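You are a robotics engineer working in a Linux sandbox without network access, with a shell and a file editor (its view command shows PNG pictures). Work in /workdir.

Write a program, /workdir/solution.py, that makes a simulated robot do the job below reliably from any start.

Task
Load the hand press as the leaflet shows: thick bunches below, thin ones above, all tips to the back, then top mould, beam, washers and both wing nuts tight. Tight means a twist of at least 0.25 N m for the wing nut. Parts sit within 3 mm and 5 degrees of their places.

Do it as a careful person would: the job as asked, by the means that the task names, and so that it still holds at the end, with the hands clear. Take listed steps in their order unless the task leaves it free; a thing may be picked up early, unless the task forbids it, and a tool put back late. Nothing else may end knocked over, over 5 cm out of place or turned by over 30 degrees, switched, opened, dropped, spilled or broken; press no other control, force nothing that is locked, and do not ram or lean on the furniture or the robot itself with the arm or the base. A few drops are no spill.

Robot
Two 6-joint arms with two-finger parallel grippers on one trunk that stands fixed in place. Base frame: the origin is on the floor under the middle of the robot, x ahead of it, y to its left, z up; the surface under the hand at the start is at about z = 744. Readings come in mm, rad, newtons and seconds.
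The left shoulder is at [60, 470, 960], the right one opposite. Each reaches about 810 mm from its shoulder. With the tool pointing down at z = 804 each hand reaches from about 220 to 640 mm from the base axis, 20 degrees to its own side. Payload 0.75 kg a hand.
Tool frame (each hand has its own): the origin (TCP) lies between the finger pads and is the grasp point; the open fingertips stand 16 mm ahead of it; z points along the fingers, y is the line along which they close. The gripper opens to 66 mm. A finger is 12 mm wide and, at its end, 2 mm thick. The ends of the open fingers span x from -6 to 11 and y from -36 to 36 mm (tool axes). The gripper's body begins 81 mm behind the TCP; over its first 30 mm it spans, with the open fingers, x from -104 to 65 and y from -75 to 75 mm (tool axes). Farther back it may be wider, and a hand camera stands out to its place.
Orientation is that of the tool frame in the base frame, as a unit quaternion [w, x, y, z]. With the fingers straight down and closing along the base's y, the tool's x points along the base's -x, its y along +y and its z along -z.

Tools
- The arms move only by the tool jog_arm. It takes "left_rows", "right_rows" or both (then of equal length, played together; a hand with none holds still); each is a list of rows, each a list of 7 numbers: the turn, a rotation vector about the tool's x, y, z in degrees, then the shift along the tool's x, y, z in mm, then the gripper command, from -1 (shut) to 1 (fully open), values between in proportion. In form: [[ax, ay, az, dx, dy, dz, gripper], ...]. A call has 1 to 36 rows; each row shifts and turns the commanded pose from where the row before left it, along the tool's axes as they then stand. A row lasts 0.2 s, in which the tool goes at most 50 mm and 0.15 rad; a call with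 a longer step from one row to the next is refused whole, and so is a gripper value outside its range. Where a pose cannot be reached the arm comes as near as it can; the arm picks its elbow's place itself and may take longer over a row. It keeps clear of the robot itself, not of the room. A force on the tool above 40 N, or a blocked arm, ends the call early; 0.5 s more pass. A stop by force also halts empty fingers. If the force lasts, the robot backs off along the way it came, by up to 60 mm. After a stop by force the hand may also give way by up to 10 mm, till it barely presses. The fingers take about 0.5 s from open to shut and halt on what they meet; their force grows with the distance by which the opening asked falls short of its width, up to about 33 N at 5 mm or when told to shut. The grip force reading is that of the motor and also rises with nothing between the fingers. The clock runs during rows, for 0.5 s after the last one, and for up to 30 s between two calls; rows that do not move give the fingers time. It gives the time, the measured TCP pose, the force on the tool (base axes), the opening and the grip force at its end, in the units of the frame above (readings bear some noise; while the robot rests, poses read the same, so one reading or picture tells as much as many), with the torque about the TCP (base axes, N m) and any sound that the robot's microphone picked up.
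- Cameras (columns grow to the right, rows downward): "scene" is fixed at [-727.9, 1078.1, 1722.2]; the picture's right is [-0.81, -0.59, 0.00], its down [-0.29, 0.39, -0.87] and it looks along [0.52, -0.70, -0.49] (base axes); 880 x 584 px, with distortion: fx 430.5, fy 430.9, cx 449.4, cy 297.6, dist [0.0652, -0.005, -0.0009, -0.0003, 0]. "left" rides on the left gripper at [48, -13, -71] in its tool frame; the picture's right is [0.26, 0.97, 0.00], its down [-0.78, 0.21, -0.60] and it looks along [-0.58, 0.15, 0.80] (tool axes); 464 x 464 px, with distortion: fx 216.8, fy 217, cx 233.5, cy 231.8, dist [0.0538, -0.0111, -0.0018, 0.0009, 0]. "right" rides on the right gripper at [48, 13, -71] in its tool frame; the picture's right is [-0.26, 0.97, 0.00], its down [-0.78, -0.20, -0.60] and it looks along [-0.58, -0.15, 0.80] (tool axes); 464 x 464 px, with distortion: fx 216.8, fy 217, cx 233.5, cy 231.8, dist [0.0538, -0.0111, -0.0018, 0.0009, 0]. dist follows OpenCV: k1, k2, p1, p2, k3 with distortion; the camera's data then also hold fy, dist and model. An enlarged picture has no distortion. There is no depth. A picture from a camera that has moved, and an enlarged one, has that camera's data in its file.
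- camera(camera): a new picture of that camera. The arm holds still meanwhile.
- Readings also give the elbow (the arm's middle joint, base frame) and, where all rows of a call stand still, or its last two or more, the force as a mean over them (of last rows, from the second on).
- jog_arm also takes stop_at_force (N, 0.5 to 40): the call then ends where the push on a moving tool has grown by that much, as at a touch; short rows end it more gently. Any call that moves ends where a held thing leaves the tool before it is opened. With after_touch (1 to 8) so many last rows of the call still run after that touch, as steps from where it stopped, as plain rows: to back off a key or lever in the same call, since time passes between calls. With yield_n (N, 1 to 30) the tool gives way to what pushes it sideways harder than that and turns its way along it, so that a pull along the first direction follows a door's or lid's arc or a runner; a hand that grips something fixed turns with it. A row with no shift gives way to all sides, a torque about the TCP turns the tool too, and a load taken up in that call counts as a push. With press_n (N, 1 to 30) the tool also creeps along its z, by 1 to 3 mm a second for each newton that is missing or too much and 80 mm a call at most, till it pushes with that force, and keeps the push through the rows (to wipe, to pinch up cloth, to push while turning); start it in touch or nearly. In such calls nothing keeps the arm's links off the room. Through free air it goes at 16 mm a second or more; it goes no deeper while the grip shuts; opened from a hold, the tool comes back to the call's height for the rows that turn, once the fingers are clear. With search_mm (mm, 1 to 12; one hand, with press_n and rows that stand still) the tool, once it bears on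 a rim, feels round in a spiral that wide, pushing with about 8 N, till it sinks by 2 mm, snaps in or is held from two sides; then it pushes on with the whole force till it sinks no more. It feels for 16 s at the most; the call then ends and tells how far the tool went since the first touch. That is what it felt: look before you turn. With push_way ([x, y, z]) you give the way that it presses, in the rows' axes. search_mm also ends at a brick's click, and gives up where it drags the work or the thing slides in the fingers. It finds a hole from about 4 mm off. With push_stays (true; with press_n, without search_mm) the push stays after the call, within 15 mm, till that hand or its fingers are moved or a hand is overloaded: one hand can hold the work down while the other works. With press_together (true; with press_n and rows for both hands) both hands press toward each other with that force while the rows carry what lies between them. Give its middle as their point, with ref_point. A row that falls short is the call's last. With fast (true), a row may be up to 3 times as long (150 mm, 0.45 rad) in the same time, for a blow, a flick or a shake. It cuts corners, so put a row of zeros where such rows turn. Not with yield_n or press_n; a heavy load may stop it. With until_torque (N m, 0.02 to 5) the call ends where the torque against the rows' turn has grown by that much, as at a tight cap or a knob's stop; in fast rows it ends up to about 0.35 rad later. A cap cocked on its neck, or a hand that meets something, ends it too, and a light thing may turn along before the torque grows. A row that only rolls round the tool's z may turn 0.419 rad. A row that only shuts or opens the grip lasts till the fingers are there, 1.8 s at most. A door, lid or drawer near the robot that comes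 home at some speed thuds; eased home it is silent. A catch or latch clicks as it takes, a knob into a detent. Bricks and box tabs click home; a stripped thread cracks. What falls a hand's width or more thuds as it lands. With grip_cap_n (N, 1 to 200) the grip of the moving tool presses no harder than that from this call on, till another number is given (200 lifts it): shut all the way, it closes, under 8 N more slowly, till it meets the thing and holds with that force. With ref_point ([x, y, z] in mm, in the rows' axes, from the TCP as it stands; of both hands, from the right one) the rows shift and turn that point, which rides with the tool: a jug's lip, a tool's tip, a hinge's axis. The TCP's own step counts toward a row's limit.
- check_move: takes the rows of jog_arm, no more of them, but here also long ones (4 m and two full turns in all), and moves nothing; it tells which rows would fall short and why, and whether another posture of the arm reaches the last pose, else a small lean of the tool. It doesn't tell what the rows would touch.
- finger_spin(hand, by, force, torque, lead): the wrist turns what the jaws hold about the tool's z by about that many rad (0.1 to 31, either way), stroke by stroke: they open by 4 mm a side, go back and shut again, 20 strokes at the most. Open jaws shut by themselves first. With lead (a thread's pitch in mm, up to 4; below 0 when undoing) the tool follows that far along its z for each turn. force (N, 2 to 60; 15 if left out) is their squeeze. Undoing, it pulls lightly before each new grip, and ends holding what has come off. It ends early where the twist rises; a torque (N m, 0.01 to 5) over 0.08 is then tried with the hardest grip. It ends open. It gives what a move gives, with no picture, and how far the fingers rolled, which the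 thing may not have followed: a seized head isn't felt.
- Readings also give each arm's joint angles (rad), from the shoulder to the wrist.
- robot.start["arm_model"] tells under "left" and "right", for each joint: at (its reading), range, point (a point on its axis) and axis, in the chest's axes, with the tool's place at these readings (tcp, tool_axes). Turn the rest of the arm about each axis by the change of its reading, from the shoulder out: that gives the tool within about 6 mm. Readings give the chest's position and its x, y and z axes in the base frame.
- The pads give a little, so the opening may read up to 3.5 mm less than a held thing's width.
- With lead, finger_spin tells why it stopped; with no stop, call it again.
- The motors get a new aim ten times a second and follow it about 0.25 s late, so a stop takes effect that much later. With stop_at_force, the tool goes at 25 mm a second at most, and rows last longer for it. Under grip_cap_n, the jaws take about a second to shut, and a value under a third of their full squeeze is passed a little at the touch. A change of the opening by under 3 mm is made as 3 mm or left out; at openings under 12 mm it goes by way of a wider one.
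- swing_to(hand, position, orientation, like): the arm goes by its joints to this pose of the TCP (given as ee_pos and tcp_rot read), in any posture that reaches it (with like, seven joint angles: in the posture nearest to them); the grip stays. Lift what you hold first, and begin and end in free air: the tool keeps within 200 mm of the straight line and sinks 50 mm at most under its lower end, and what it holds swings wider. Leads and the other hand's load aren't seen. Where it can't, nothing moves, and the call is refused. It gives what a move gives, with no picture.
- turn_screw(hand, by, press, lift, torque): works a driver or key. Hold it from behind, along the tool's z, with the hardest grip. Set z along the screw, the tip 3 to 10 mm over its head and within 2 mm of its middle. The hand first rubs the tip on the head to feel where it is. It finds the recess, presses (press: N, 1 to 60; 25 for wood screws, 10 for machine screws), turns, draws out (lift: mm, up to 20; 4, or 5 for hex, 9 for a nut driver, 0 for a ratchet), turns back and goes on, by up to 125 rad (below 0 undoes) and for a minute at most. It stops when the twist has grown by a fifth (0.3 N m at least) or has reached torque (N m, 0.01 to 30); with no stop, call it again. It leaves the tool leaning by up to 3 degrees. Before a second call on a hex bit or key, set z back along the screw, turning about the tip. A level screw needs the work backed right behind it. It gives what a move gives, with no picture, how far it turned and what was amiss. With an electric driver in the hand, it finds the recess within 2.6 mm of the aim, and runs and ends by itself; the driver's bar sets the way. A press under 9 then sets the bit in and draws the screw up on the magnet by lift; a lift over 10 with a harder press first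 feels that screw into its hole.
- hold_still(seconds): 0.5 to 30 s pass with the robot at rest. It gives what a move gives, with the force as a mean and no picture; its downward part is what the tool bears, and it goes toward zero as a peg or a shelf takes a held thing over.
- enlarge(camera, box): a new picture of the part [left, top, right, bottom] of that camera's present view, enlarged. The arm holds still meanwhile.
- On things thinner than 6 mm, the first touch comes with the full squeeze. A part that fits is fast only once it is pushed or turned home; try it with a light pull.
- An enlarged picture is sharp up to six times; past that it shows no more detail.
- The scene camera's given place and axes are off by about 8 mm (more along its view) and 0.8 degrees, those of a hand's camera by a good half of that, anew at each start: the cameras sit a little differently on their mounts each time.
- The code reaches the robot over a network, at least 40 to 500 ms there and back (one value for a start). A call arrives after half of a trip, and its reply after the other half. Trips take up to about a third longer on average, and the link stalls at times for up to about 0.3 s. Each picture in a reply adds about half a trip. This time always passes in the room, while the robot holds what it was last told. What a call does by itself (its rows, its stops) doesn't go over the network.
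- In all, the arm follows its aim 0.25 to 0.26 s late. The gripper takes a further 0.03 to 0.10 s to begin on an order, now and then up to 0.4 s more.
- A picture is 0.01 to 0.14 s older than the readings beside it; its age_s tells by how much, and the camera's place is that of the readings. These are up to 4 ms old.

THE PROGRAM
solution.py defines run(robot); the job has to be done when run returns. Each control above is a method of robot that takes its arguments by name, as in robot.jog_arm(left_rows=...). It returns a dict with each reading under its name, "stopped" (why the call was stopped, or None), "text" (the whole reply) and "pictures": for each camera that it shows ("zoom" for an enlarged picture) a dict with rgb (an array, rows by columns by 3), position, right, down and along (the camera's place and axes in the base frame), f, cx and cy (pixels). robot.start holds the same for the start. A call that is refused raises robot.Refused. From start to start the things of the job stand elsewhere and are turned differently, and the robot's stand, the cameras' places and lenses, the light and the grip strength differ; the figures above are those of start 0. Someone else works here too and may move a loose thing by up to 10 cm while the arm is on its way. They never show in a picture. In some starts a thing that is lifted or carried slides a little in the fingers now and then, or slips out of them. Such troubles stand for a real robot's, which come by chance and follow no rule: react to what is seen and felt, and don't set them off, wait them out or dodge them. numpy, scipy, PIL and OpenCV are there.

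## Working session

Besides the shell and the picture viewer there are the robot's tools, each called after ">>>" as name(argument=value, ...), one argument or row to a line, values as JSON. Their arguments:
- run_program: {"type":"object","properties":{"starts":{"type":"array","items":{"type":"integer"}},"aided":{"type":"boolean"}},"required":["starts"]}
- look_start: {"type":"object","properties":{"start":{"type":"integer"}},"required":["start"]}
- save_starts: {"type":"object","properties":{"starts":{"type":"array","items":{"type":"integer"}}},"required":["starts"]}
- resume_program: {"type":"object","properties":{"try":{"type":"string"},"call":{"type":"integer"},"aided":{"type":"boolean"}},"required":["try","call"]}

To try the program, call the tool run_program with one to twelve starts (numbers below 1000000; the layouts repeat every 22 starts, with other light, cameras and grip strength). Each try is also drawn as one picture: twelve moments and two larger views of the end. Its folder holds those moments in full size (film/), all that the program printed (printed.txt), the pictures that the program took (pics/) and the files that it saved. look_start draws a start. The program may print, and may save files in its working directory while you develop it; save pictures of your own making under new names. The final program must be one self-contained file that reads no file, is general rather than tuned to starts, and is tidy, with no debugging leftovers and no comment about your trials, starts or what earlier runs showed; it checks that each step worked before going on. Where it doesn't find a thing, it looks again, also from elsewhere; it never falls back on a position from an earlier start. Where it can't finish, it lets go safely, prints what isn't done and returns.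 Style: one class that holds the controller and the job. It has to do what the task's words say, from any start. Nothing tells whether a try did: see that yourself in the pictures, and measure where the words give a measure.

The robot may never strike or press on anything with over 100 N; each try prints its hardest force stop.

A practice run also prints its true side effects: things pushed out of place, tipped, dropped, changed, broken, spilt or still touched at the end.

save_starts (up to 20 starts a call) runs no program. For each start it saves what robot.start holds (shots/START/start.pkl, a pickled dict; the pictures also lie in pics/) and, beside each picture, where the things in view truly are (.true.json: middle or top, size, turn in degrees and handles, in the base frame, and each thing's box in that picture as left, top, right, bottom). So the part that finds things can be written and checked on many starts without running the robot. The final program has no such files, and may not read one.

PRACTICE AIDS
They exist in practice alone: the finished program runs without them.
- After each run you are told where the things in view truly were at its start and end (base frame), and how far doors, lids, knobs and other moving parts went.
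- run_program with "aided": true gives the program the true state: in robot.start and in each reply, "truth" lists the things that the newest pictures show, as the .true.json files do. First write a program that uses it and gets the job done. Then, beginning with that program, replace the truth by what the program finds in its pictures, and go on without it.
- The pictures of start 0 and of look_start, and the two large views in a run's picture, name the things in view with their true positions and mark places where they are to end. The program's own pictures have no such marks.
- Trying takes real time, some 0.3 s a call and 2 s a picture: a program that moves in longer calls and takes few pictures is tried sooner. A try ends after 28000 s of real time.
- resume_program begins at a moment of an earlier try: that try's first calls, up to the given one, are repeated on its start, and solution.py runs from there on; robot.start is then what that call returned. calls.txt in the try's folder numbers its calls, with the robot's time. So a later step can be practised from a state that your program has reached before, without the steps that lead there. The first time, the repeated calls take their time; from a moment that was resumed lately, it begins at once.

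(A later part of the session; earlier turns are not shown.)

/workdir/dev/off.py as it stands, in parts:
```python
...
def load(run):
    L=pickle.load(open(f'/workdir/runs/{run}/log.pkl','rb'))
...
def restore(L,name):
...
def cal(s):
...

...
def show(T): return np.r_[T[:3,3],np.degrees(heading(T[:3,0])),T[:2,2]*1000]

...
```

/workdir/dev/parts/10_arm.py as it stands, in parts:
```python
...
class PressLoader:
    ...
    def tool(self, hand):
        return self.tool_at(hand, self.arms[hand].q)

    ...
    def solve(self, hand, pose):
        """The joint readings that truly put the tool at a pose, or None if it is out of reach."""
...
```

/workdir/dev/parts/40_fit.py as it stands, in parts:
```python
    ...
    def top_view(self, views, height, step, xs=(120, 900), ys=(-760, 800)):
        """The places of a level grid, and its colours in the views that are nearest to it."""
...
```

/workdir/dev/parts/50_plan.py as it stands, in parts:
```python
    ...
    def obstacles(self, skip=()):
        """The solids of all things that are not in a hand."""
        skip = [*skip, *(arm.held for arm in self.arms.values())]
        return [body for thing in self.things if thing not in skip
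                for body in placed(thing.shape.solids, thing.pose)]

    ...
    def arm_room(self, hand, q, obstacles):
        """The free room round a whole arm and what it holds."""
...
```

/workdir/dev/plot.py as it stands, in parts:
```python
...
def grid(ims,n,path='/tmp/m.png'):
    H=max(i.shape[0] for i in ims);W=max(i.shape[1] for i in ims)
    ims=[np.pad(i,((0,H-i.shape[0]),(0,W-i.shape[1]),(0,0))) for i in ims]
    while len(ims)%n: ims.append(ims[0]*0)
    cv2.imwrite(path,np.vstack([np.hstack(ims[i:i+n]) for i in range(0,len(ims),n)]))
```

```bash
cd /workdir/dev; cat parts/50_plan* parts/60_survey* build.py dbg.py off.py t3.py v1.py c1.py
```

```text
    # ------------------------------------------------------------------ keeping clear

    def obstacles(self, skip=()):
        """The solids of all things that are not in a hand."""
        skip = [*skip, *(arm.held for arm in self.arms.values())]
        return [body for thing in self.things if thing not in skip
                for body in placed(thing.shape.solids, thing.pose)]

    @staticmethod
    def clearance(points, obstacles, enough=40.0):
        """How near the points come to the obstacles."""
        middle = points.mean(0)
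        size = norm(points - middle).max()
        return min([enough] + [distance(body, points).min() for body in obstacles
                               if distance(body, middle) - size < enough])

    @staticmethod
    def hand_solids(tool, opening):
        return [*placed([FINGER], tool @ frame(Y * opening / 2)),
                *placed([FINGER], tool @ frame(-Y * opening / 2, np.diag([1, -1, 1]))), *placed(PALM, tool)]

    @staticmethod
    def fingers(opening):
        finger = FINGER_SKIN + Y * opening / 2
        return np.vstack([finger, finger * [1, -1, 1]])

    def room(self, pose, opening, obstacles, enough=40.0):
        """The free room round a hand. Its body needs more of it than its fingers."""
        fingers, palm = apply(pose, self.fingers(opening)), apply(pose, PALM_SKIN)
        least = min(enough, palm[:, 2].min() - self.table - 6, 3 * (fingers[:, 2].min() - self.table))
        least = self.clearance(fingers, obstacles, least)
        return self.clearance(palm, obstacles, least + 6) - 6

    def arm_solids(self, hand):
        _, points, axes = self.chain(hand, self.arms[hand].q)
        along = unit(points[3] - points[2])
        forearm = frame(points[2], np.column_stack([np.cross(axes[2], along), axes[2], along]))
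        return self.hand_solids(self.tool(hand), self.opening(hand)) + placed([FOREARM_SOLID], forearm)

    def arm_room(self, hand, q, obstacles):
        """The free room round a whole arm and what it holds."""
        arm, tool = self.arms[hand], self.tool_at(hand, q)
        forearm = np.linspace(*self.chain(hand, q)[1][2:4], 7)
        opening = max(arm.grip, self.opening(hand))
        least = min(self.room(tool, opening, [*obstacles, PLATFORM]),
                    distance(PLATFORM, apply(self.chain(hand, q)[0], PALM_SKIN)).min() - 6,
                    self.clearance(forearm, obstacles, 90) - 50,
                    norm(apply(tool, PALM_SKIN)[:, :2] - arm.shoulder[:2]).min() - 85)
        if arm.held:
            load = apply(tool @ arm.hold, arm.held.shape.skin)
            least = min(least, self.clearance(load, obstacles), load[:, 2].min() - self.table)
        return least

    def raised(self, hand, q, rise):
        """Joint angles with the tool that much higher, drawn in where the reach needs it."""
        tool = self.tool_at(hand, q)
        inward = unit((self.arms[hand].shoulder - tool[:3, 3]) * [1, 1, 0])
        for draw in (0, 0.25, 0.5, 1):
            higher = self.solve(hand, moved(tool, rise * (Z + draw * inward)))
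            if higher is not None and np.abs(higher - q).max() < 1.2:
                return higher
        return q

    def route(self, hand, goal):
        """A path through free air to these joint angles, over whatever stands in the way."""
        start, obstacles = self.arms[hand].q, self.obstacles() + self.arm_solids(OTHER[hand])
        ends = [(self.chain(hand, q)[0], self.arm_room(hand, q, obstacles)) for q in (start, goal)]
        for first, second, draw in ROUTES:
            stops = [self.raised(hand, start, first), self.raised(hand, goal, second)]
            stops = [start, stops[0], np.mean(stops, 0) + draw * np.array([0, -1, 0.8, 0, 0.2, 0]),
                     stops[1], goal]
            path = [q for a, b in zip(stops, stops[1:]) if np.abs(a - b).max() > 1e-4
                    for q in self.joint_line(hand, a, b)] or [goal]
            if all(self.arm_room(hand, q, obstacles)
                   >= min(25, *(room - 3 + 0.15 * norm(gap(end, self.chain(hand, q)[0])[:3])
                                for end, room in ends)) for q in path):
                return path
        raise Trouble("no free way for the arm")

    def travel(self, hand, pose, rest=2):
        goal = self.solve(hand, pose)
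        if goal is None:
            raise Trouble("a pose is out of reach")
        self.follow({hand: self.route(hand, goal)}, rest=rest)

    def face(self, hand, target, range_, side=Z):
        """Turns a hand's camera on a place, as nearly from the given side as it can."""
        arm, options = self.arms[hand], []
        obstacles = self.obstacles() + self.arm_solids(OTHER[hand])
        turns = np.radians(np.arange(0, 360, 30))
        for lean in np.radians([0, 15, 30, 45, 60]):
            for bearing in turns if lean else turns[:1]:
                for roll in turns:
                    for far in (1, 1.3, 1.7):
                        pose = frame(target, pointing(bearing, lean, roll)) @ frame((-35, 0, 70 - far * range_))
                        q = self.solve(hand, pose)
                        if q is not None and q[4] > 0.3:
                            options.append((4 * norm(pose[:3, 2] + side) + 3 * far
                                            + 0.3 * np.abs(q - arm.q).sum(), q))
        arm.grip = OPEN
        for _, q in sorted(options, key=lambda option: option[0]):
            if self.arm_room(hand, q, obstacles) > 30:
                return self.follow({hand: self.route(hand, q)}, rest=2)
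        raise Trouble("no place to look from")

    # ------------------------------------------------------------------ the survey

    def look_round(self):
        """Pictures of the whole table from both hands."""
        views = []
        for x, y, z, bearing, lean, roll in SURVEY:
            goals = {hand: self.solve(hand, frame((x, y * side, z), pointing(
                *np.radians([bearing * side, lean, roll * side])))) for hand, side in SIDE.items()}
            count = max(self.row_count(hand, self.arms[hand].q, goals[hand]) for hand in HANDS)
            self.follow({hand: self.joint_line(hand, self.arms[hand].q, goals[hand], count)
                         for hand in HANDS}, rest=2)
            views += [self.look(hand) for hand in HANDS]
        return views

    def take_stock(self, views):
        seen = self.sightings(views)
        self.calibrate(views, seen, np.repeat([20, 8, 3, 1, 0.6], 5))
        for view in views:
            view.free = self.past_fingers(view)
        places, colours = self.top_view(views, self.table + 22, 5.0)
        for kind in ("middle mould", "press", "top mould", "beam"):
            thing = Thing(kind, self.likely_poses(SHAPES[kind], places, colours, self.table, 1)[0])
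            pose = self.fit(thing, self.search(thing, thing.pose, views, ROUGH), views, ROUGH).pose
            if not self.things:
                self.table = pose[2, 3]
            thing.pose = frame([*pose[:2, 3], self.table], rot_z(heading(pose[:3, 0])))
            self.things.append(thing)
        self.calibrate(views, seen, [0.6] * 6, self.things)
import sys,glob,pickle,zlib,base64
def source(): return ''.join(open(f).read() for f in sorted(glob.glob('/workdir/dev/parts/*.py')))
if __name__=='__main__':
    s=source()
    if len(sys.argv)>1:
        s+=open('/workdir/dev/dbg.py').read()+'\nSTATE=None\n'
        if len(sys.argv)>2:
            m=pickle.load(open(f'/workdir/runs/{sys.argv[2]}/log.pkl','rb'))['marks'][sys.argv[3]]
            s+='STATE=%r\n'%base64.b64encode(zlib.compress(m)); print('resume at call',pickle.loads(m)['ncall'])
        s+=open(sys.argv[1]).read()
    compile(s,'solution.py','exec'); open('/workdir/solution.py','w').write(s)


import pickle, time, traceback, base64, zlib
np.set_printoptions(precision=2, suppress=True, linewidth=200)
class Dbg(PressLoader):
    def __init__(s, robot, state=None):
        s.ncall = 0; s.log = []; s.vlog = []; s.txt = open('log.txt', 'w'); s.marks = {}
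        if state is None: super().__init__(robot)
        else:
            s.__dict__.update(pickle.loads(zlib.decompress(base64.b64decode(state)))); s.robot = robot; unpack(s)
    def call(s, name, **k):
        t = time.time(); r = super().call(name, **k); s.ncall += 1
        s.log.append(dict(n=s.ncall, name=name, k={a: b for a, b in k.items() if 'rows' not in a}, wall=time.time() - t, r={a: b for a, b in r.items() if a not in ('pictures', 'text')}, q={h: s.arms[h].q.copy() for h in HANDS}, cmd={h: s.arms[h].command.copy() for h in HANDS}))
        if r.get('stopped'): s.say('STOPPED', r['stopped'])
        odd = {a: b for a, b in r.items() if not a.startswith(('left_', 'right_', 'chest', 'clock', 'truth', 'text', 'pictures', 'stopped', 'taken')) and 'joints allow' not in a}
        if odd and name != 'enlarge': s.say('ODD', odd)
        if 'truth' in r: s.truth = r['truth']
        return r
    def make_view(s, hand, picture):
        v = super().make_view(hand, picture); v.n = s.ncall
        d = {a: b for a, b in v.__dict__.items() if a not in ('light', 'free')}; d['rgb'] = cv2.imencode('.jpg', v.rgb, [cv2.IMWRITE_JPEG_QUALITY, 96, cv2.IMWRITE_JPEG_SAMPLING_FACTOR, cv2.IMWRITE_JPEG_SAMPLING_FACTOR_444])[1]; d['things'] = [(t.kind, t.pose.copy()) for t in s.things]; s.vlog.append(d); return v
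    def say(s, *a): print('[%d %.0fs]' % (s.ncall, s.reading['clock']), *a, file=s.txt, flush=True)
    def mark(s, name):
        D = {k: v for k, v in s.__dict__.items() if k not in ('robot', 'log', 'vlog', 'txt', 'marks')}
        s.marks[name] = pickle.dumps(pack(D)); s.say('MARK', name)
    def finish(s, **extra):
        pickle.dump(dict(log=s.log, views=s.vlog, marks=s.marks, start=s.robot.start, **extra), open('log.pkl', 'wb'))
def session(robot, body):
    d = Dbg(robot, STATE)
    if STATE is not None:
        d.reading = dict(robot.start)
    try: body(d)
    except Exception: d.say(traceback.format_exc()); print(traceback.format_exc()[-80:])
    d.finish()
def show(T): return np.r_[T[:3, 3], np.degrees(heading(T[:3, 0])), T[:2, 2] * 1000].round(1)

def pack(D):
    T = D['things']; ix = lambda v: ('#', T.index(v)) if isinstance(v, Thing) else v
    D = {k: ix(v) for k, v in D.items()}; D['things'] = [{k: ix(v) for k, v in vars(t).items() if k not in ('shape', 'screens')} for t in T]
    D['arms'] = {h: Record(**{k: ix(v) for k, v in vars(a).items()}) for h, a in D['arms'].items()}; return D
def unpack(s):
    T = [Thing(t['kind'], t['pose']) for t in s.things]
    for t, u in zip(T, s.things): t.__dict__.update(u)
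    s.things = T
    for o in [s, *T, *s.arms.values()]:
        for k, v in list(vars(o).items()):
            if isinstance(v, tuple) and len(v) == 2 and isinstance(v[0], str) and v[0] == '#': setattr(o, k, T[v[1]])
def get(d, kind): return [t for t in d.things if t.kind == kind][0]
def ball(c, r): return np.array(c) + r * np.r_[np.eye(3), -np.eye(3)]
def lag(d, h='left'): a = d.arms[h]; T, p, x = d.chain(h, a.q); return (np.linalg.solve(np.vstack([np.cross(x, T[:3, 3] - p).T, x.T]), gap(T, a.command)) * 1000).round(0)
def tell(d, name): d.say([(t['centre'], t['yaw'], t['tilt']) for t in getattr(d, 'truth', []) if name in t['name']])
def state(d, tag, h='left'): d.say(tag, d.tool(h)[:3, 3] - Z * d.table, 'open', d.opening(h), d.reading[h + '_grasp_force'], 'lag', lag(d, h), 'F', d.reading[h + '_wrist_force'], d.reading[h + '_ft_torque'])
"""offline helpers: from off import *"""
import os; os.environ['OPENBLAS_NUM_THREADS']='1'
import build, sys, glob, json, types
open('/tmp/sol_%d.py'%os.getpid(),'w').write(build.source()); exec(compile(build.source(),'/tmp/sol_%d.py'%os.getpid(),'exec'))
import pickle, time
from plot import *
np.set_printoptions(precision=2,suppress=True,linewidth=200)
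def load(run):
    L=pickle.load(open(f'/workdir/runs/{run}/log.pkl','rb'))
    L['views']=[Record(**dict({'blockers':[],**v},rgb=cv2.imdecode(v['rgb'],1))) for v in L['views']]; return L
def fresh(start): return PressLoader(Record(start=start))
def restore(L,name):
    d=PressLoader.__new__(PressLoader); d.__dict__.update(pickle.loads(L['marks'][name])); unpack(d); return d
S12=[0,1,2,3,4,5,6,8,11,12,14,17]
def cal(s):
    L=load(f'006_start{s}'); d=fresh(L['start']); d.arms,V,d.things,d.table=pickle.load(open(f'/tmp/cal{s}.pkl','rb')); unpack(d); return d,[d.prepare(v) for v in V],L

def overlay(d,v,items,scale=1.0):
    im=cv2.resize(v.rgb[...,::-1],None,fx=scale,fy=scale,interpolation=cv2.INTER_CUBIC if scale>1 else cv2.INTER_AREA)
    for th,pose in items:
        _,U,N=d.shown_edges(v,th,pose)
        for u in U: cv2.circle(im,tuple(np.round(((u+.5)*scale-.5)*8).astype(int)),6,(255,255,0),-1,cv2.LINE_AA,3)
    return im
def show(T): return np.r_[T[:3,3],np.degrees(heading(T[:3,0])),T[:2,2]*1000]

def pack(D):
    T = D['things']; ix = lambda v: ('#', T.index(v)) if isinstance(v, Thing) else v
    D = {k: ix(v) for k, v in D.items()}; D['things'] = [{k: ix(v) for k, v in vars(t).items() if k not in ('shape', 'screens')} for t in T]
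    D['arms'] = {h: Record(**{k: ix(v) for k, v in vars(a).items()}) for h, a in D['arms'].items()}; return D
def unpack(s):
    T = [Thing(t['kind'], t['pose']) for t in s.things]
    for t, u in zip(T, s.things): t.__dict__.update(u)
    s.things = T
    for o in [s, *T, *s.arms.values()]:
        for k, v in list(vars(o).items()):
            if isinstance(v, tuple) and len(v) == 2 and isinstance(v[0], str) and v[0] == '#': setattr(o, k, T[v[1]])
def watch(d,n,tag,rod=0):
    P=get(d,'press').pose; v=d.zoom('right',ball(n.pose[:3,3]+8*Z,34)); f=d.fit(n,d.search(n,n.pose,[v],[1,1,1.5,.02,.02,.1],8),[v],[.5,.5,2,.03,.03,.2],(1.5,1,.5)); d.vlog[-1]['fit']=f.pose
    d.say(tag,'nut',show(inverse(P@frame([ROD_X[rod],0,130]))@f.pose),'%.2f'%f.share,'hand says',show(inverse(P@frame([ROD_X[rod],0,130]))@n.pose)); return f.pose
def body(d):
    V=[d.make_view(h,d.robot.start['pictures'][h]) for h in HANDS]+d.look_round(); d.take_stock(V); d.mark('surveyed')
    A=d.arms['left']; P=get(d,'press').pose; n=Thing('wing nut',frame([496.3,307.1,d.table],rot_z(np.radians(159)))); d.things.append(n)
    top=apply(P,[-131,0,130]); d.face('right',top,380,unit([-0.2,-1,0.3]))
    R=pointing(0,0.6,np.pi); low=(FINGER.corners@R.T)[:,2].min(); c=R@[4,0,12]; H=frame([-c[0],0,2.5-low],R)
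    d.travel('left',moved(n.pose@H,45*Z)); v=d.zoom('left',ball(n.pose[:3,3]+10*Z,32)); f=d.fit(n,d.search(n,n.pose,[v],[2,2,.3,0,0,.05],8),[v],[3,3,.3,.003,.003,.1],(1.5,1,.5)); d.say(show(f.pose),f.share); n.pose=f.pose
    G=n.pose@H; A.grip=36; d.settle('left',moved(G,12*Z)); d.settle('left',G,.7,.8); d.set_grip('left',0,5); state(d,'shut')
    A.held=n; A.hold=inverse(d.tool('left'))@n.pose; A.hold[1,3]=0; d.glide('left',moved(G,50*Z))
    T=frame(top,rot_z(np.radians(-70))); d.travel('left',moved(T,30*Z)@inverse(A.hold)); d.settle('left',moved(T,10*Z)@inverse(A.hold))
    n.pose=d.tool('left')@A.hold; vs=[d.zoom(h,ball(n.pose[:3,3]+5*Z,34)) for h in HANDS]; f=d.fit(n,n.pose,vs,[2,2,2,.05,.05,.05],(2,1.5,1,.5)); d.say('hold',gap(n.pose,f.pose),f.share); A.hold=inverse(d.tool('left'))@f.pose
    d.settle('left',moved(T,3*Z)@inverse(A.hold),.6,1); n.pose=d.tool('left')@A.hold; watch(d,n,'over'); d.mark('over')
    d.glide('left',moved(T,-8*Z)@inverse(A.hold),3,free=False,rest=2); state(d,'down'); n.pose=d.tool('left')@A.hold; watch(d,n,'down')
    for a in (15,30,45,60):
        d.glide('left',moved(T,-8*Z,-np.radians(a)*Z)@inverse(A.hold),3,free=False,rest=2); state(d,a); n.pose=d.tool('left')@A.hold; watch(d,n,a)
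    d.mark('turned')
    d.glide('left',moved(d.tool('left'),8*Z),3,free=False,rest=2); state(d,'pull'); n.pose=d.tool('left')@A.hold; watch(d,n,'pull')
def run(robot): session(robot,body)
from off import *
import os
run=sys.argv[1]; print(open(f'../runs/{run}/log.txt').read()[-9000:]); L=load(run); sz=int(sys.argv[2]) if len(sys.argv)>2 else 300
ims=[]
for v in L['views']:
    if v.focal[0]>230:
        im=cv2.resize(v.rgb[...,::-1],(sz,sz),interpolation=cv2.INTER_AREA); cv2.putText(im,str(v.n),(3,14),0,.5,(0,255,255),1); ims.append(im)
if ims: grid(ims,min(len(ims),1800//sz))
from off import *
from multiprocessing import Pool
cv2.setNumThreads(1)
def one(s):
    L=load(f'006_start{s}'); d=fresh(L['start']); V=[d.prepare(v) for v in L['views']]; t=time.time()
    d.take_stock(V)
    print(s,'%.1f'%d.table,np.array([d.fit(th,th.pose,V,ROUGH,(1,)).share for th in d.things]),np.std([v.play/VIEW_SPREAD for v in V]).round(2),'%.0f'%(time.time()-t))
    for v in V: del v.light
    pickle.dump((d.arms,V,pack(vars(d))['things'],d.table),open(f'/tmp/cal{s}.pkl','wb'))
print(len(FINGER_SKIN),len(PALM_SKIN),{k:len(v.skin) for k,v in SHAPES.items()})
with Pool(2) as p: p.map(one,S12)
```

View /workdir/start0/pics/000_scene.png

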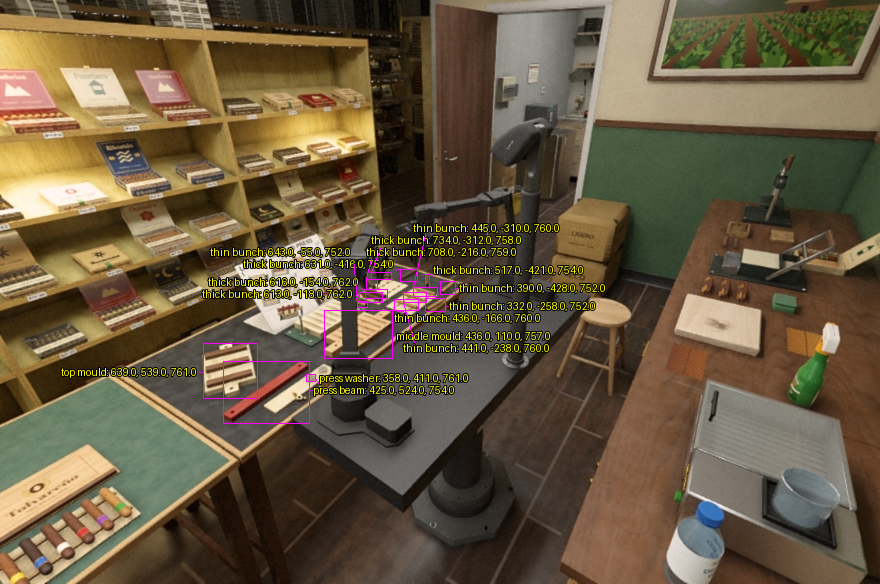

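```bash
cd /workdir/dev; ls /tmp/cal*.pkl; cat plot.py; cat > c7.py <<'E'
from off import *
ims=[]
for s in map(int,sys.argv[1:]):
    d,V,L=cal(s); P,C=d.top_view(V,d.table+10,1.7,(150,900),(-700,800))
    im=np.ascontiguousarray(C.astype(np.uint8).transpose(1,0,2)[::-1,::-1,::-1]); cv2.putText(im,str(s),(3,20),0,.7,(0,255,255),2); ims.append(im)
grid(ims,2)
E
python3 c7.py 0 1 2 3 4 5
```

```text
/tmp/cal0.pkl
/tmp/cal1.pkl
/tmp/cal11.pkl
/tmp/cal12.pkl
/tmp/cal14.pkl
/tmp/cal17.pkl
/tmp/cal2.pkl
/tmp/cal3.pkl
/tmp/cal4.pkl
/tmp/cal5.pkl
/tmp/cal6.pkl
/tmp/cal8.pkl
import numpy as np, cv2
COL=[(200,0,0),(0,0,220),(0,150,0),(0,140,220),(180,0,180),(0,0,0),(150,150,0),(90,90,90)]
def plot(series,title='',w=300,h=240,line=True):
    im=np.full((h,w,3),255,np.uint8)
    X=np.concatenate([np.asarray(s[0],float) for s in series]);Y=np.concatenate([np.asarray(s[1],float) for s in series])
    x0,x1,y0,y1=X.min(),X.max()+1e-9,Y.min(),Y.max()+1e-9
    T=lambda x,y:(int(40+(x-x0)/(x1-x0)*(w-50)),int(h-20-(y-y0)/(y1-y0)*(h-40)))
    if y0<0<y1: cv2.line(im,T(x0,0),T(x1,0),(200,200,200))
    if x0<0<x1: cv2.line(im,T(0,y0),T(0,y1),(200,200,200))
    for i,(x,y) in enumerate(series):
        P=[T(a,b) for a,b in zip(x,y)]
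        for p in P: cv2.circle(im,p,1 if line else 2,COL[i%8],-1)
        if line: cv2.polylines(im,[np.array(P)],False,COL[i%8],1,cv2.LINE_AA)
    f=lambda t,p:cv2.putText(im,t,p,0,0.38,(0,0,0),1,cv2.LINE_AA)
    f(title,(60,12));f('%.3g'%y1,(0,24));f('%.3g'%y0,(0,h-20));f('%.3g'%x0,(35,h-5));f('%.3g'%x1,(w-40,h-5))
    return im
def grid(ims,n,path='/tmp/m.png'):
    H=max(i.shape[0] for i in ims);W=max(i.shape[1] for i in ims)
    ims=[np.pad(i,((0,H-i.shape[0]),(0,W-i.shape[1]),(0,0))) for i in ims]
    while len(ims)%n: ims.append(ims[0]*0)
    cv2.imwrite(path,np.vstack([np.hstack(ims[i:i+n]) for i in range(0,len(ims),n)]))
```

View /tmp/m.png

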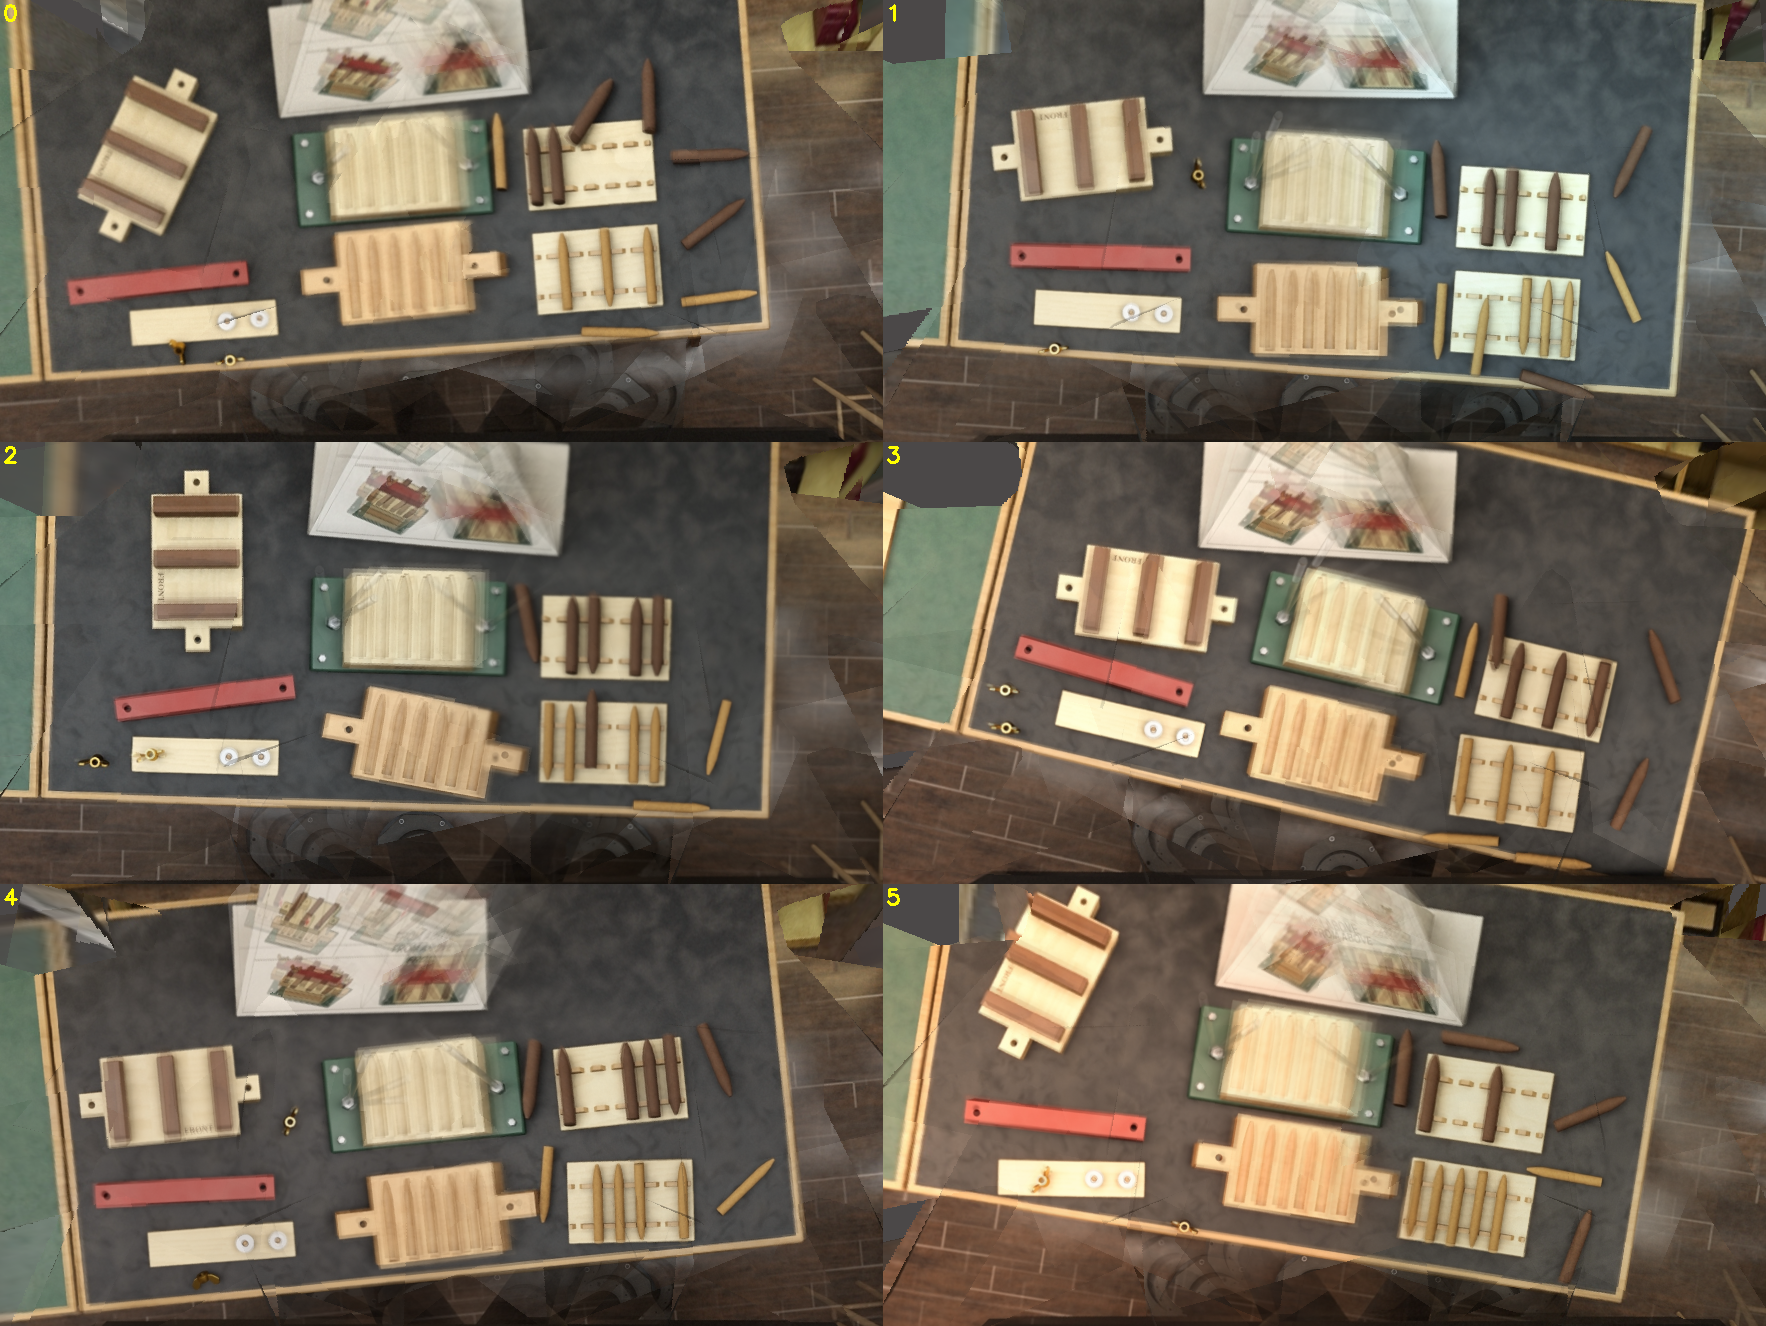

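```bash
cd /workdir/dev; cat > c8.py <<'E'
from off import *
L=load('012_start4'); d=restore(L,'surveyed')
print(d.arms['left'].limits.T, d.arms['right'].limits.T, d.arms['left'].shoulder, d.arms['left'].error*1000)
for t in d.things: print(t.kind, show(t.pose))
for e in L['log'][-3:]: print(e['n'],e['name'],e['q'])
T=d.tool('left'); t=time.time()
for i in range(1000): d.solve('left',T)
print(time.time()-t); t=time.time(); O=d.obstacles()
for i in range(1000): d.arm_room('left',d.arms['left'].q,O)
print(time.time()-t)
E
python3 c8.py; cat ../runs/012_start4/log.txt; python3 - <<'E'
import json
for t in json.load(open('/workdir/shots/4/pics/000_scene.true.json'))[:20] if isinstance(json.load(open('/workdir/shots/4/pics/000_scene.true.json')),list) else [json.load(open('/workdir/shots/4/pics/000_scene.true.json'))]: print(str(t)[:3000])
E
```

```text
[[-3.05 -1.82  0.03 -3.05 -1.83 -3.05]
 [ 3.05  1.22  3.11  3.05  2.2   3.05]] [[-3.05 -1.82  0.03 -3.05 -1.83 -3.05]
 [ 3.05  1.22  3.11  3.05  2.2   3.05]] [ 60. 470. 960.] [  -13.57    -1.29     5.35    44.23    11.06    80.07   542.02 -1946.18 -5790.21    -8.91    -9.86    -2.22   133.46  1065.52  1145.25    -1.51    -2.39]
middle mould [340.53  56.39 736.6  -83.57   0.     0.  ]
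press [538.75  80.08 736.6  -84.24   0.     0.  ]
top mould [538.28 509.36 736.6  -84.44   0.     0.  ]
beam [378.31 484.93 736.6  -87.26   0.     0.  ]
33 jog_arm {'left': array([ 0.33,  0.06,  1.96, -0.44,  0.29, -2.27]), 'right': array([ 0.53,  0.55,  1.19,  1.03,  1.01, -2.55])}
34 jog_arm {'left': array([ 0.37,  1.15,  0.66, -0.05,  1.93, -0.09]), 'right': array([ 0.53,  0.55,  1.19,  1.03,  1.01, -2.55])}
35 enlarge {'left': array([ 0.37,  1.15,  0.66, -0.05,  1.93, -0.09]), 'right': array([ 0.53,  0.55,  1.19,  1.03,  1.01, -2.55])}
0.04217028617858887
0.3611574172973633
[32 54s] MARK surveyed
[35 74s] [496.3 306.6 736.1 157.7   0.3   0.8] 0.5909090909090909
[35 74s] Traceback (most recent call last):
  File "solution.py", line 1036, in session
    try: body(d)
         ~~~~^^^
  File "solution.py", line 1068, in body
    G=n.pose@H; A.grip=36; d.settle('left',moved(G,12*Z)); d.settle('left',G,.7,.8); d.set_grip('left',0,5); state(d,'shut')
                           ~~~~~~~~^^^^^^^^^^^^^^^^^^^^^^
  File "solution.py", line 504, in settle
    self.glide(hand, goal, 12, rest=1)
    ~~~~~~~~~~^^^^^^^^^^^^^^^^^^^^^^^^
  File "solution.py", line 495, in glide
    raise Trouble("a pose is out of reach")
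<run_path>.Trouble: a pose is out of reach

{'time_s': 0.0, 'things': [{'name': 'middle mould', 'centre': [345.0, 57.0, 749.0], 'size': [344.0, 150.0, 26.0], 'yaw': -84.0, 'tilt': 0, 'foot_top_z': [736.0, 762.0], 'box': [299, 328, 377, 389]}, {'name': 'top mould', 'centre': [542.0, 510.0, 752.0], 'size': [300.0, 150.0, 34.0], 'yaw': -84.0, 'tilt': 0, 'foot_top_z': [735.0, 769.0], 'box': [120, 389, 229, 467]}, {'name': 'press beam', 'centre': [382.0, 485.0, 745.0], 'size': [300.0, 38.0, 20.0], 'yaw': -87.0, 'tilt': 0, 'foot_top_z': [735.0, 755.0], 'box': [178, 401, 272, 481]}, {'name': 'thick bunch', 'centre': [558.0, -164.0, 754.0], 'size': [130.0, 20.0, 20.0], 'yaw': 6.0, 'tilt': 0, 'foot_top_z': [743.0, 764.0], 'box': [325, 307, 345, 317]}, {'name': 'thick bunch', 'centre': [570.0, -103.0, 746.0], 'size': [130.0, 20.0, 20.0], 'yaw': 174.0, 'tilt': 0, 'foot_top_z': [735.0, 756.0], 'box': [299, 311, 329, 326]}, {'name': 'thick bunch', 'centre': [604.0, -417.0, 746.0], 'size': [130.0, 20.0, 20.0], 'yaw': -158.0, 'tilt': 0, 'foot_top_z': [735.0, 756.0], 'box': [342, 278, 375, 285]}, {'name': 'thick bunch', 'centre': [569.0, -272.0, 754.0], 'size': [130.0, 20.0, 20.0], 'yaw': 6.0, 'tilt': 0, 'foot_top_z': [743.0, 764.0], 'box': [328, 293, 361, 303]}, {'name': 'thick bunch', 'centre': [573.0, -308.0, 754.0], 'size': [130.0, 20.0, 20.0], 'yaw': 6.0, 'tilt': 0, 'foot_top_z': [743.0, 764.0], 'box': [333, 289, 365, 299]}, {'name': 'thick bunch', 'centre': [577.0, -343.0, 754.0], 'size': [130.0, 20.0, 20.0], 'yaw': -174.0, 'tilt': 0, 'foot_top_z': [743.0, 764.0], 'box': [337, 284, 369, 294]}, {'name': 'thin bunch', 'centre': [393.0, -470.0, 744.0], 'size': [130.0, 16.0, 16.0], 'yaw': -46.0, 'tilt': 0, 'foot_top_z': [735.0, 752.0], 'box': [407, 281, 418, 298]}, {'name': 'thin bunch',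 'centre': [364.0, -217.0, 752.0], 'size': [130.0, 16.0, 16.0], 'yaw': 2.0, 'tilt': 0, 'foot_top_z': [743.0, 760.0], 'box': [366, 313, 399, 324]}, {'name': 'thin bunch', 'centre': [365.0, -253.0, 752.0], 'size': [130.0, 16.0, 16.0], 'yaw': 2.0, 'tilt': 0, 'foot_top_z': [743.0, 760.0], 'box': [372, 309, 404, 320]}, {'name': 'thin bunch', 'centre': [366.0, -289.0, 752.0], 'size': [130.0, 16.0, 16.0], 'yaw': -178.0, 'tilt': 0, 'foot_top_z': [743.0, 760.0], 'box': [376, 303, 408, 314]}, {'name': 'thin bunch', 'centre': [394.0, -127.0, 744.0], 'size': [130.0, 16.0, 16.0], 'yaw': 176.0, 'tilt': 180, 'foot_top_z': [735.0, 752.0], 'box': [344, 322, 376, 336]}, {'name': 'thin bunch', 'centre': [368.0, -361.0, 752.0], 'size': [130.0, 16.0, 16.0], 'yaw': 2.0, 'tilt': 0, 'foot_top_z': [743.0, 760.0], 'box': [387, 296, 419, 306]}, {'name': 'press washer', 'centre': [294.0, 384.0, 753.0], 'size': [30.0, 30.0, 2.0], 'yaw': -85.0, 'tilt': 0, 'foot_top_z': [751.0, 754.0], 'box': [276, 419, 287, 428]}]}
```

```bash
cd /workdir/dev; cat t2.py; cat ../runs/010_start4/log.txt | head -30; cat c4.py | head -8; cat e3.py | tail -20
```

```text
def run(robot):
    d=Dbg(robot); tr=[]; rng=np.random.default_rng(0)
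    def go(goal,**k):
        n=max(d.row_count(h,d.arms[h].q,goal[h]) for h in goal)+1; q0={h:d.arms[h].q.copy() for h in goal}
        for h in goal: d.arms[h].lead[:]=0; d.arms[h].slack[:]=[.002,.012,.007,.002,.002,.002]
        d.follow({h:d.joint_line(h,d.arms[h].q,goal[h],n) for h in goal},**k)
        for h in goal: tr.append((h,q0[h],goal[h],d.solve(h,d.arms[h].command,d.arms[h].q),d.arms[h].q.copy(),n))
    for i in range(22):
        P={}
        for h in HANDS:
            while 1:
                p=frame([rng.uniform(300,660),SIDE[h]*rng.uniform(200,550),rng.uniform(930,980)],rot_z(-SIDE[h]*rng.uniform(0,1))@rot_y(-rng.uniform(0,.7))@DOWN@rot_z(rng.uniform(-2,2)))
                if all(d.solve(h,moved(p,[0,0,z])) is not None for z in (0,60)): P[h]=p; break
        for z in (60,20,0): go({h:d.solve(h,moved(P[h],[0,0,z])) for h in HANDS},rest=2)
        go({h:d.arms[h].q+rng.choice([-1,1],6)*rng.uniform(.008,.02,6) for h in HANDS},rest=2)
    d.finish(tr=tr)
[32 54s] MARK surveyed
[42 83s] err [0.42 0.46 0.2 ]
[43 85s] ('shut', 0, 3.141592653589793, 3) [337.2   56.11  39.35] open 17.1 33.1 lag [  0.9 -11.8  -9.   -1.2   2.7   3.4] F [-7.3, 12.4, 2.3] [-0.31, -0.2, 0.0] 
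[43 85s] err [0.41 0.37 0.35]
[44 87s] up [335.14  58.73  64.54] open 17.1 33.4 lag [  0.1 -53.5 -11.8   0.1   4.6   8.5] F [1.9, -2.7, -13.0] [-0.24, -0.27, -0.05] 
[45 87s] [([342.0, 60.0, 774.0], -84.0, 0)]
[48 93s] empty [336.54  56.52  70.89] open 32.2 0.0 lag [ -1.8 -38.9 -15.1   0.3  11.6   4.3] F [1.3, -1.8, -8.6] [-0.32, -0.18, 0.03] 
[49 93s] [338.9  58.1 736.6 -83.7   0.   -0.5] 0.8991596638655462
[54 99s] err [-0.11  0.34 -0.61]
[55 101s] ('shut', 0, 3.141592653589793, 5) [335.3   56.86  38.91] open 17.1 33.4 lag [  0.7  -6.2 -10.6   0.    8.    2.7] F [-5.5, 8.6, 6.0] [-0.13, -0.21, -0.09] 
[55 101s] err [ 0.4  -0.76  1.87]
[56 104s] up [332.51  60.91  62.09] open 17.1 33.1 lag [ -0.4 -52.2 -14.8   0.2   7.6   2.6] F [0.8, -1.1, -13.3] [-0.34, -0.12, 0.01] 
[57 104s] [([340.0, 62.0, 771.0], -84.0, 1)]
[60 110s] empty [334.26  58.72  67.5 ] open 32.2 0.0 lag [  0.  -42.5 -12.2  -1.7   8.9   5. ] F [-0.5, 0.2, -9.1] [-0.36, -0.11, 0.02] 
[61 110s] [336.5  61.  736.7 -83.6  -0.3  -0.7] 0.8803418803418803
[66 116s] err [0.09 0.32 0.29]
[67 118s] ('shut', 0, 3.141592653589793, 7) [333.18  60.26  38.77] open 17.1 32.6 lag [ 5.   0.  -3.4 -6.5  6.5  6.5] F [-2.2, 1.3, 11.0] [-0.17, -0.13, 0.03] 
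[67 118s] err [ 0.66 -0.3   3.64]
[68 120s] up [329.93  63.13  61.21] open 17.1 33.1 lag [  1.3 -47.6 -18.2  -2.4  10.6   3.2] F [0.9, -2.5, -12.8] [-0.31, -0.18, 0.02] 
[69 120s] [([337.0, 65.0, 771.0], -83.0, 0)]
[72 126s] empty [331.36  59.66  68.43] open 32.2 0.1 lag [ -2.7 -36.9 -10.6  -0.7   6.5   6.8] F [1.7, -2.8, -7.6] [-0.14, -0.23, -0.02] 
[73 126s] [334.5  61.5 736.7 -83.7  -0.5  -0.8] 0.8983050847457628
[86 141s] err [ 0.11 -0.39 13.64]
[87 143s] ('shut', 0.45, 3.141592653589793, 6) [325.05  60.14  47.07] open 0.0 24.2 lag [  -4.4  110.4   10.4  -62.1 -110.9  112.9] F [-1.7, 2.3, 3.4] [-0.27, -0.04, -0.2] 
[87 143s] err [ 0.17 -0.22 12.05]
[88 145s] up [325.49  59.99  70.15] open 0.0 24.0 lag [  -3.8   76.3   10.6  -53.7 -106.2  102.9] F [0.2, 0.3, -9.3] [-0.29, 0.01, -0.15] 
[89 145s] [([338.0, 62.0, 749.0], -84.0, 0)]
[92 150s] empty [327.27  55.84  80.9 ] open 31.8 0.0 lag [  -6.4   87.3   27.5  -63.4 -131.9  121.9] F [0.2, -1.7, -7.4] [-0.24, 0.09, -0.1] 
[93 150s] [334.4  61.3 736.7 -83.7  -0.7  -0.7] 0.8986486486486487
[103 168s] err [ 0.07  0.51 -0.67]
from off import *
ims=[]
NP={0:[(106,238),(142,243)],1:[(198,120),(102,238)],2:[(49,217),(87,213)],3:[(68,169),(68,195)],4:[(181,162),(126,268)],5:[(93,201),(189,232)],6:[(178,165),(130,251)],8:[(237,97),(107,185)],11:[(196,228),(107,276)],12:[(85,186),(145,202)],14:[(42,218),(98,241)],17:[(59,180),(92,172)]}
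if __name__=='__main__':
  for s in S12:
    d,V,L=cal(s); z=[t for t in L['start']['truth'] if t['name']=='middle mould'][0]['centre'][2]
    for a,b in NP[s]:
        c=np.array([900-2.5*b,760-2.5*a,z]); C=[]
                az=np.arctan2(*(p-k.sh)[1::-1])
                R=rz(az+rng.uniform(-.9,.9))@ry(-rng.uniform(-0.2,1.0))@DOWN@rz(rng.uniform(-3.1,3.1))
                q=k.ik(p,R,[0,0,1,0,1,0])
                if q is None or q[2]<0.5 or q[4]<0.3 or abs(q[5])>2.95 or q[4]>2.1 or (p-200*R[:,2])[0]<290 or p[0]<300: continue
                y=R.T@(X[0]-p)-[48,-13,-71]; d=np.linalg.norm(y); y=y@np.array([[.256,-.776,-.577],[.967,.205,.153],[0,-.597,.802]])
                if y[2]>0 and abs(y[0]/y[2])<0.3 and -0.55<y[1]/y[2]<-0.3 and d<370: break
            up=k.ik(k.fk(b.qc[h])[0]*[1,1,0]+[0,0,1000],k.fk(b.qc[h])[1],b.qc[h]); up2=k.ik(p*[1,1,0]+[0,0,1000],R,q)
            if name=='beam' and i==0:
                for u in (up,up2):
                    if u is not None: b.goq(left=u)
            b.goq(left=q); b.call('hold_still',seconds=0.5); b.last['tag']=name
            zoom(h,X,rad)
    # the left gripper, seen by the right camera
    b.goq(left=k.ik(k.fk(b.qc[h])[0]*[1,1,0]+[0,0,1000],k.fk(b.qc[h])[1],b.qc[h]))
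    b.goq(right=b.k['right'].ik([430,-170,1130],rz(np.pi/2)@ry(-0.2)@DOWN,[0,0,1,0,1,0]))
    b.last['tag']='grip'
    for roll in [0,0.8,1.57,2.3,-0.8,-1.57]:
        q=k.ik([440,20,960],rz(-0.6)@ry(-1.2)@DOWN@rz(roll),[0,0,1,0,1,0])
        b.goq(left=q); b.call('hold_still',seconds=0.5); b.call('camera',camera='right')
    b.save()
```

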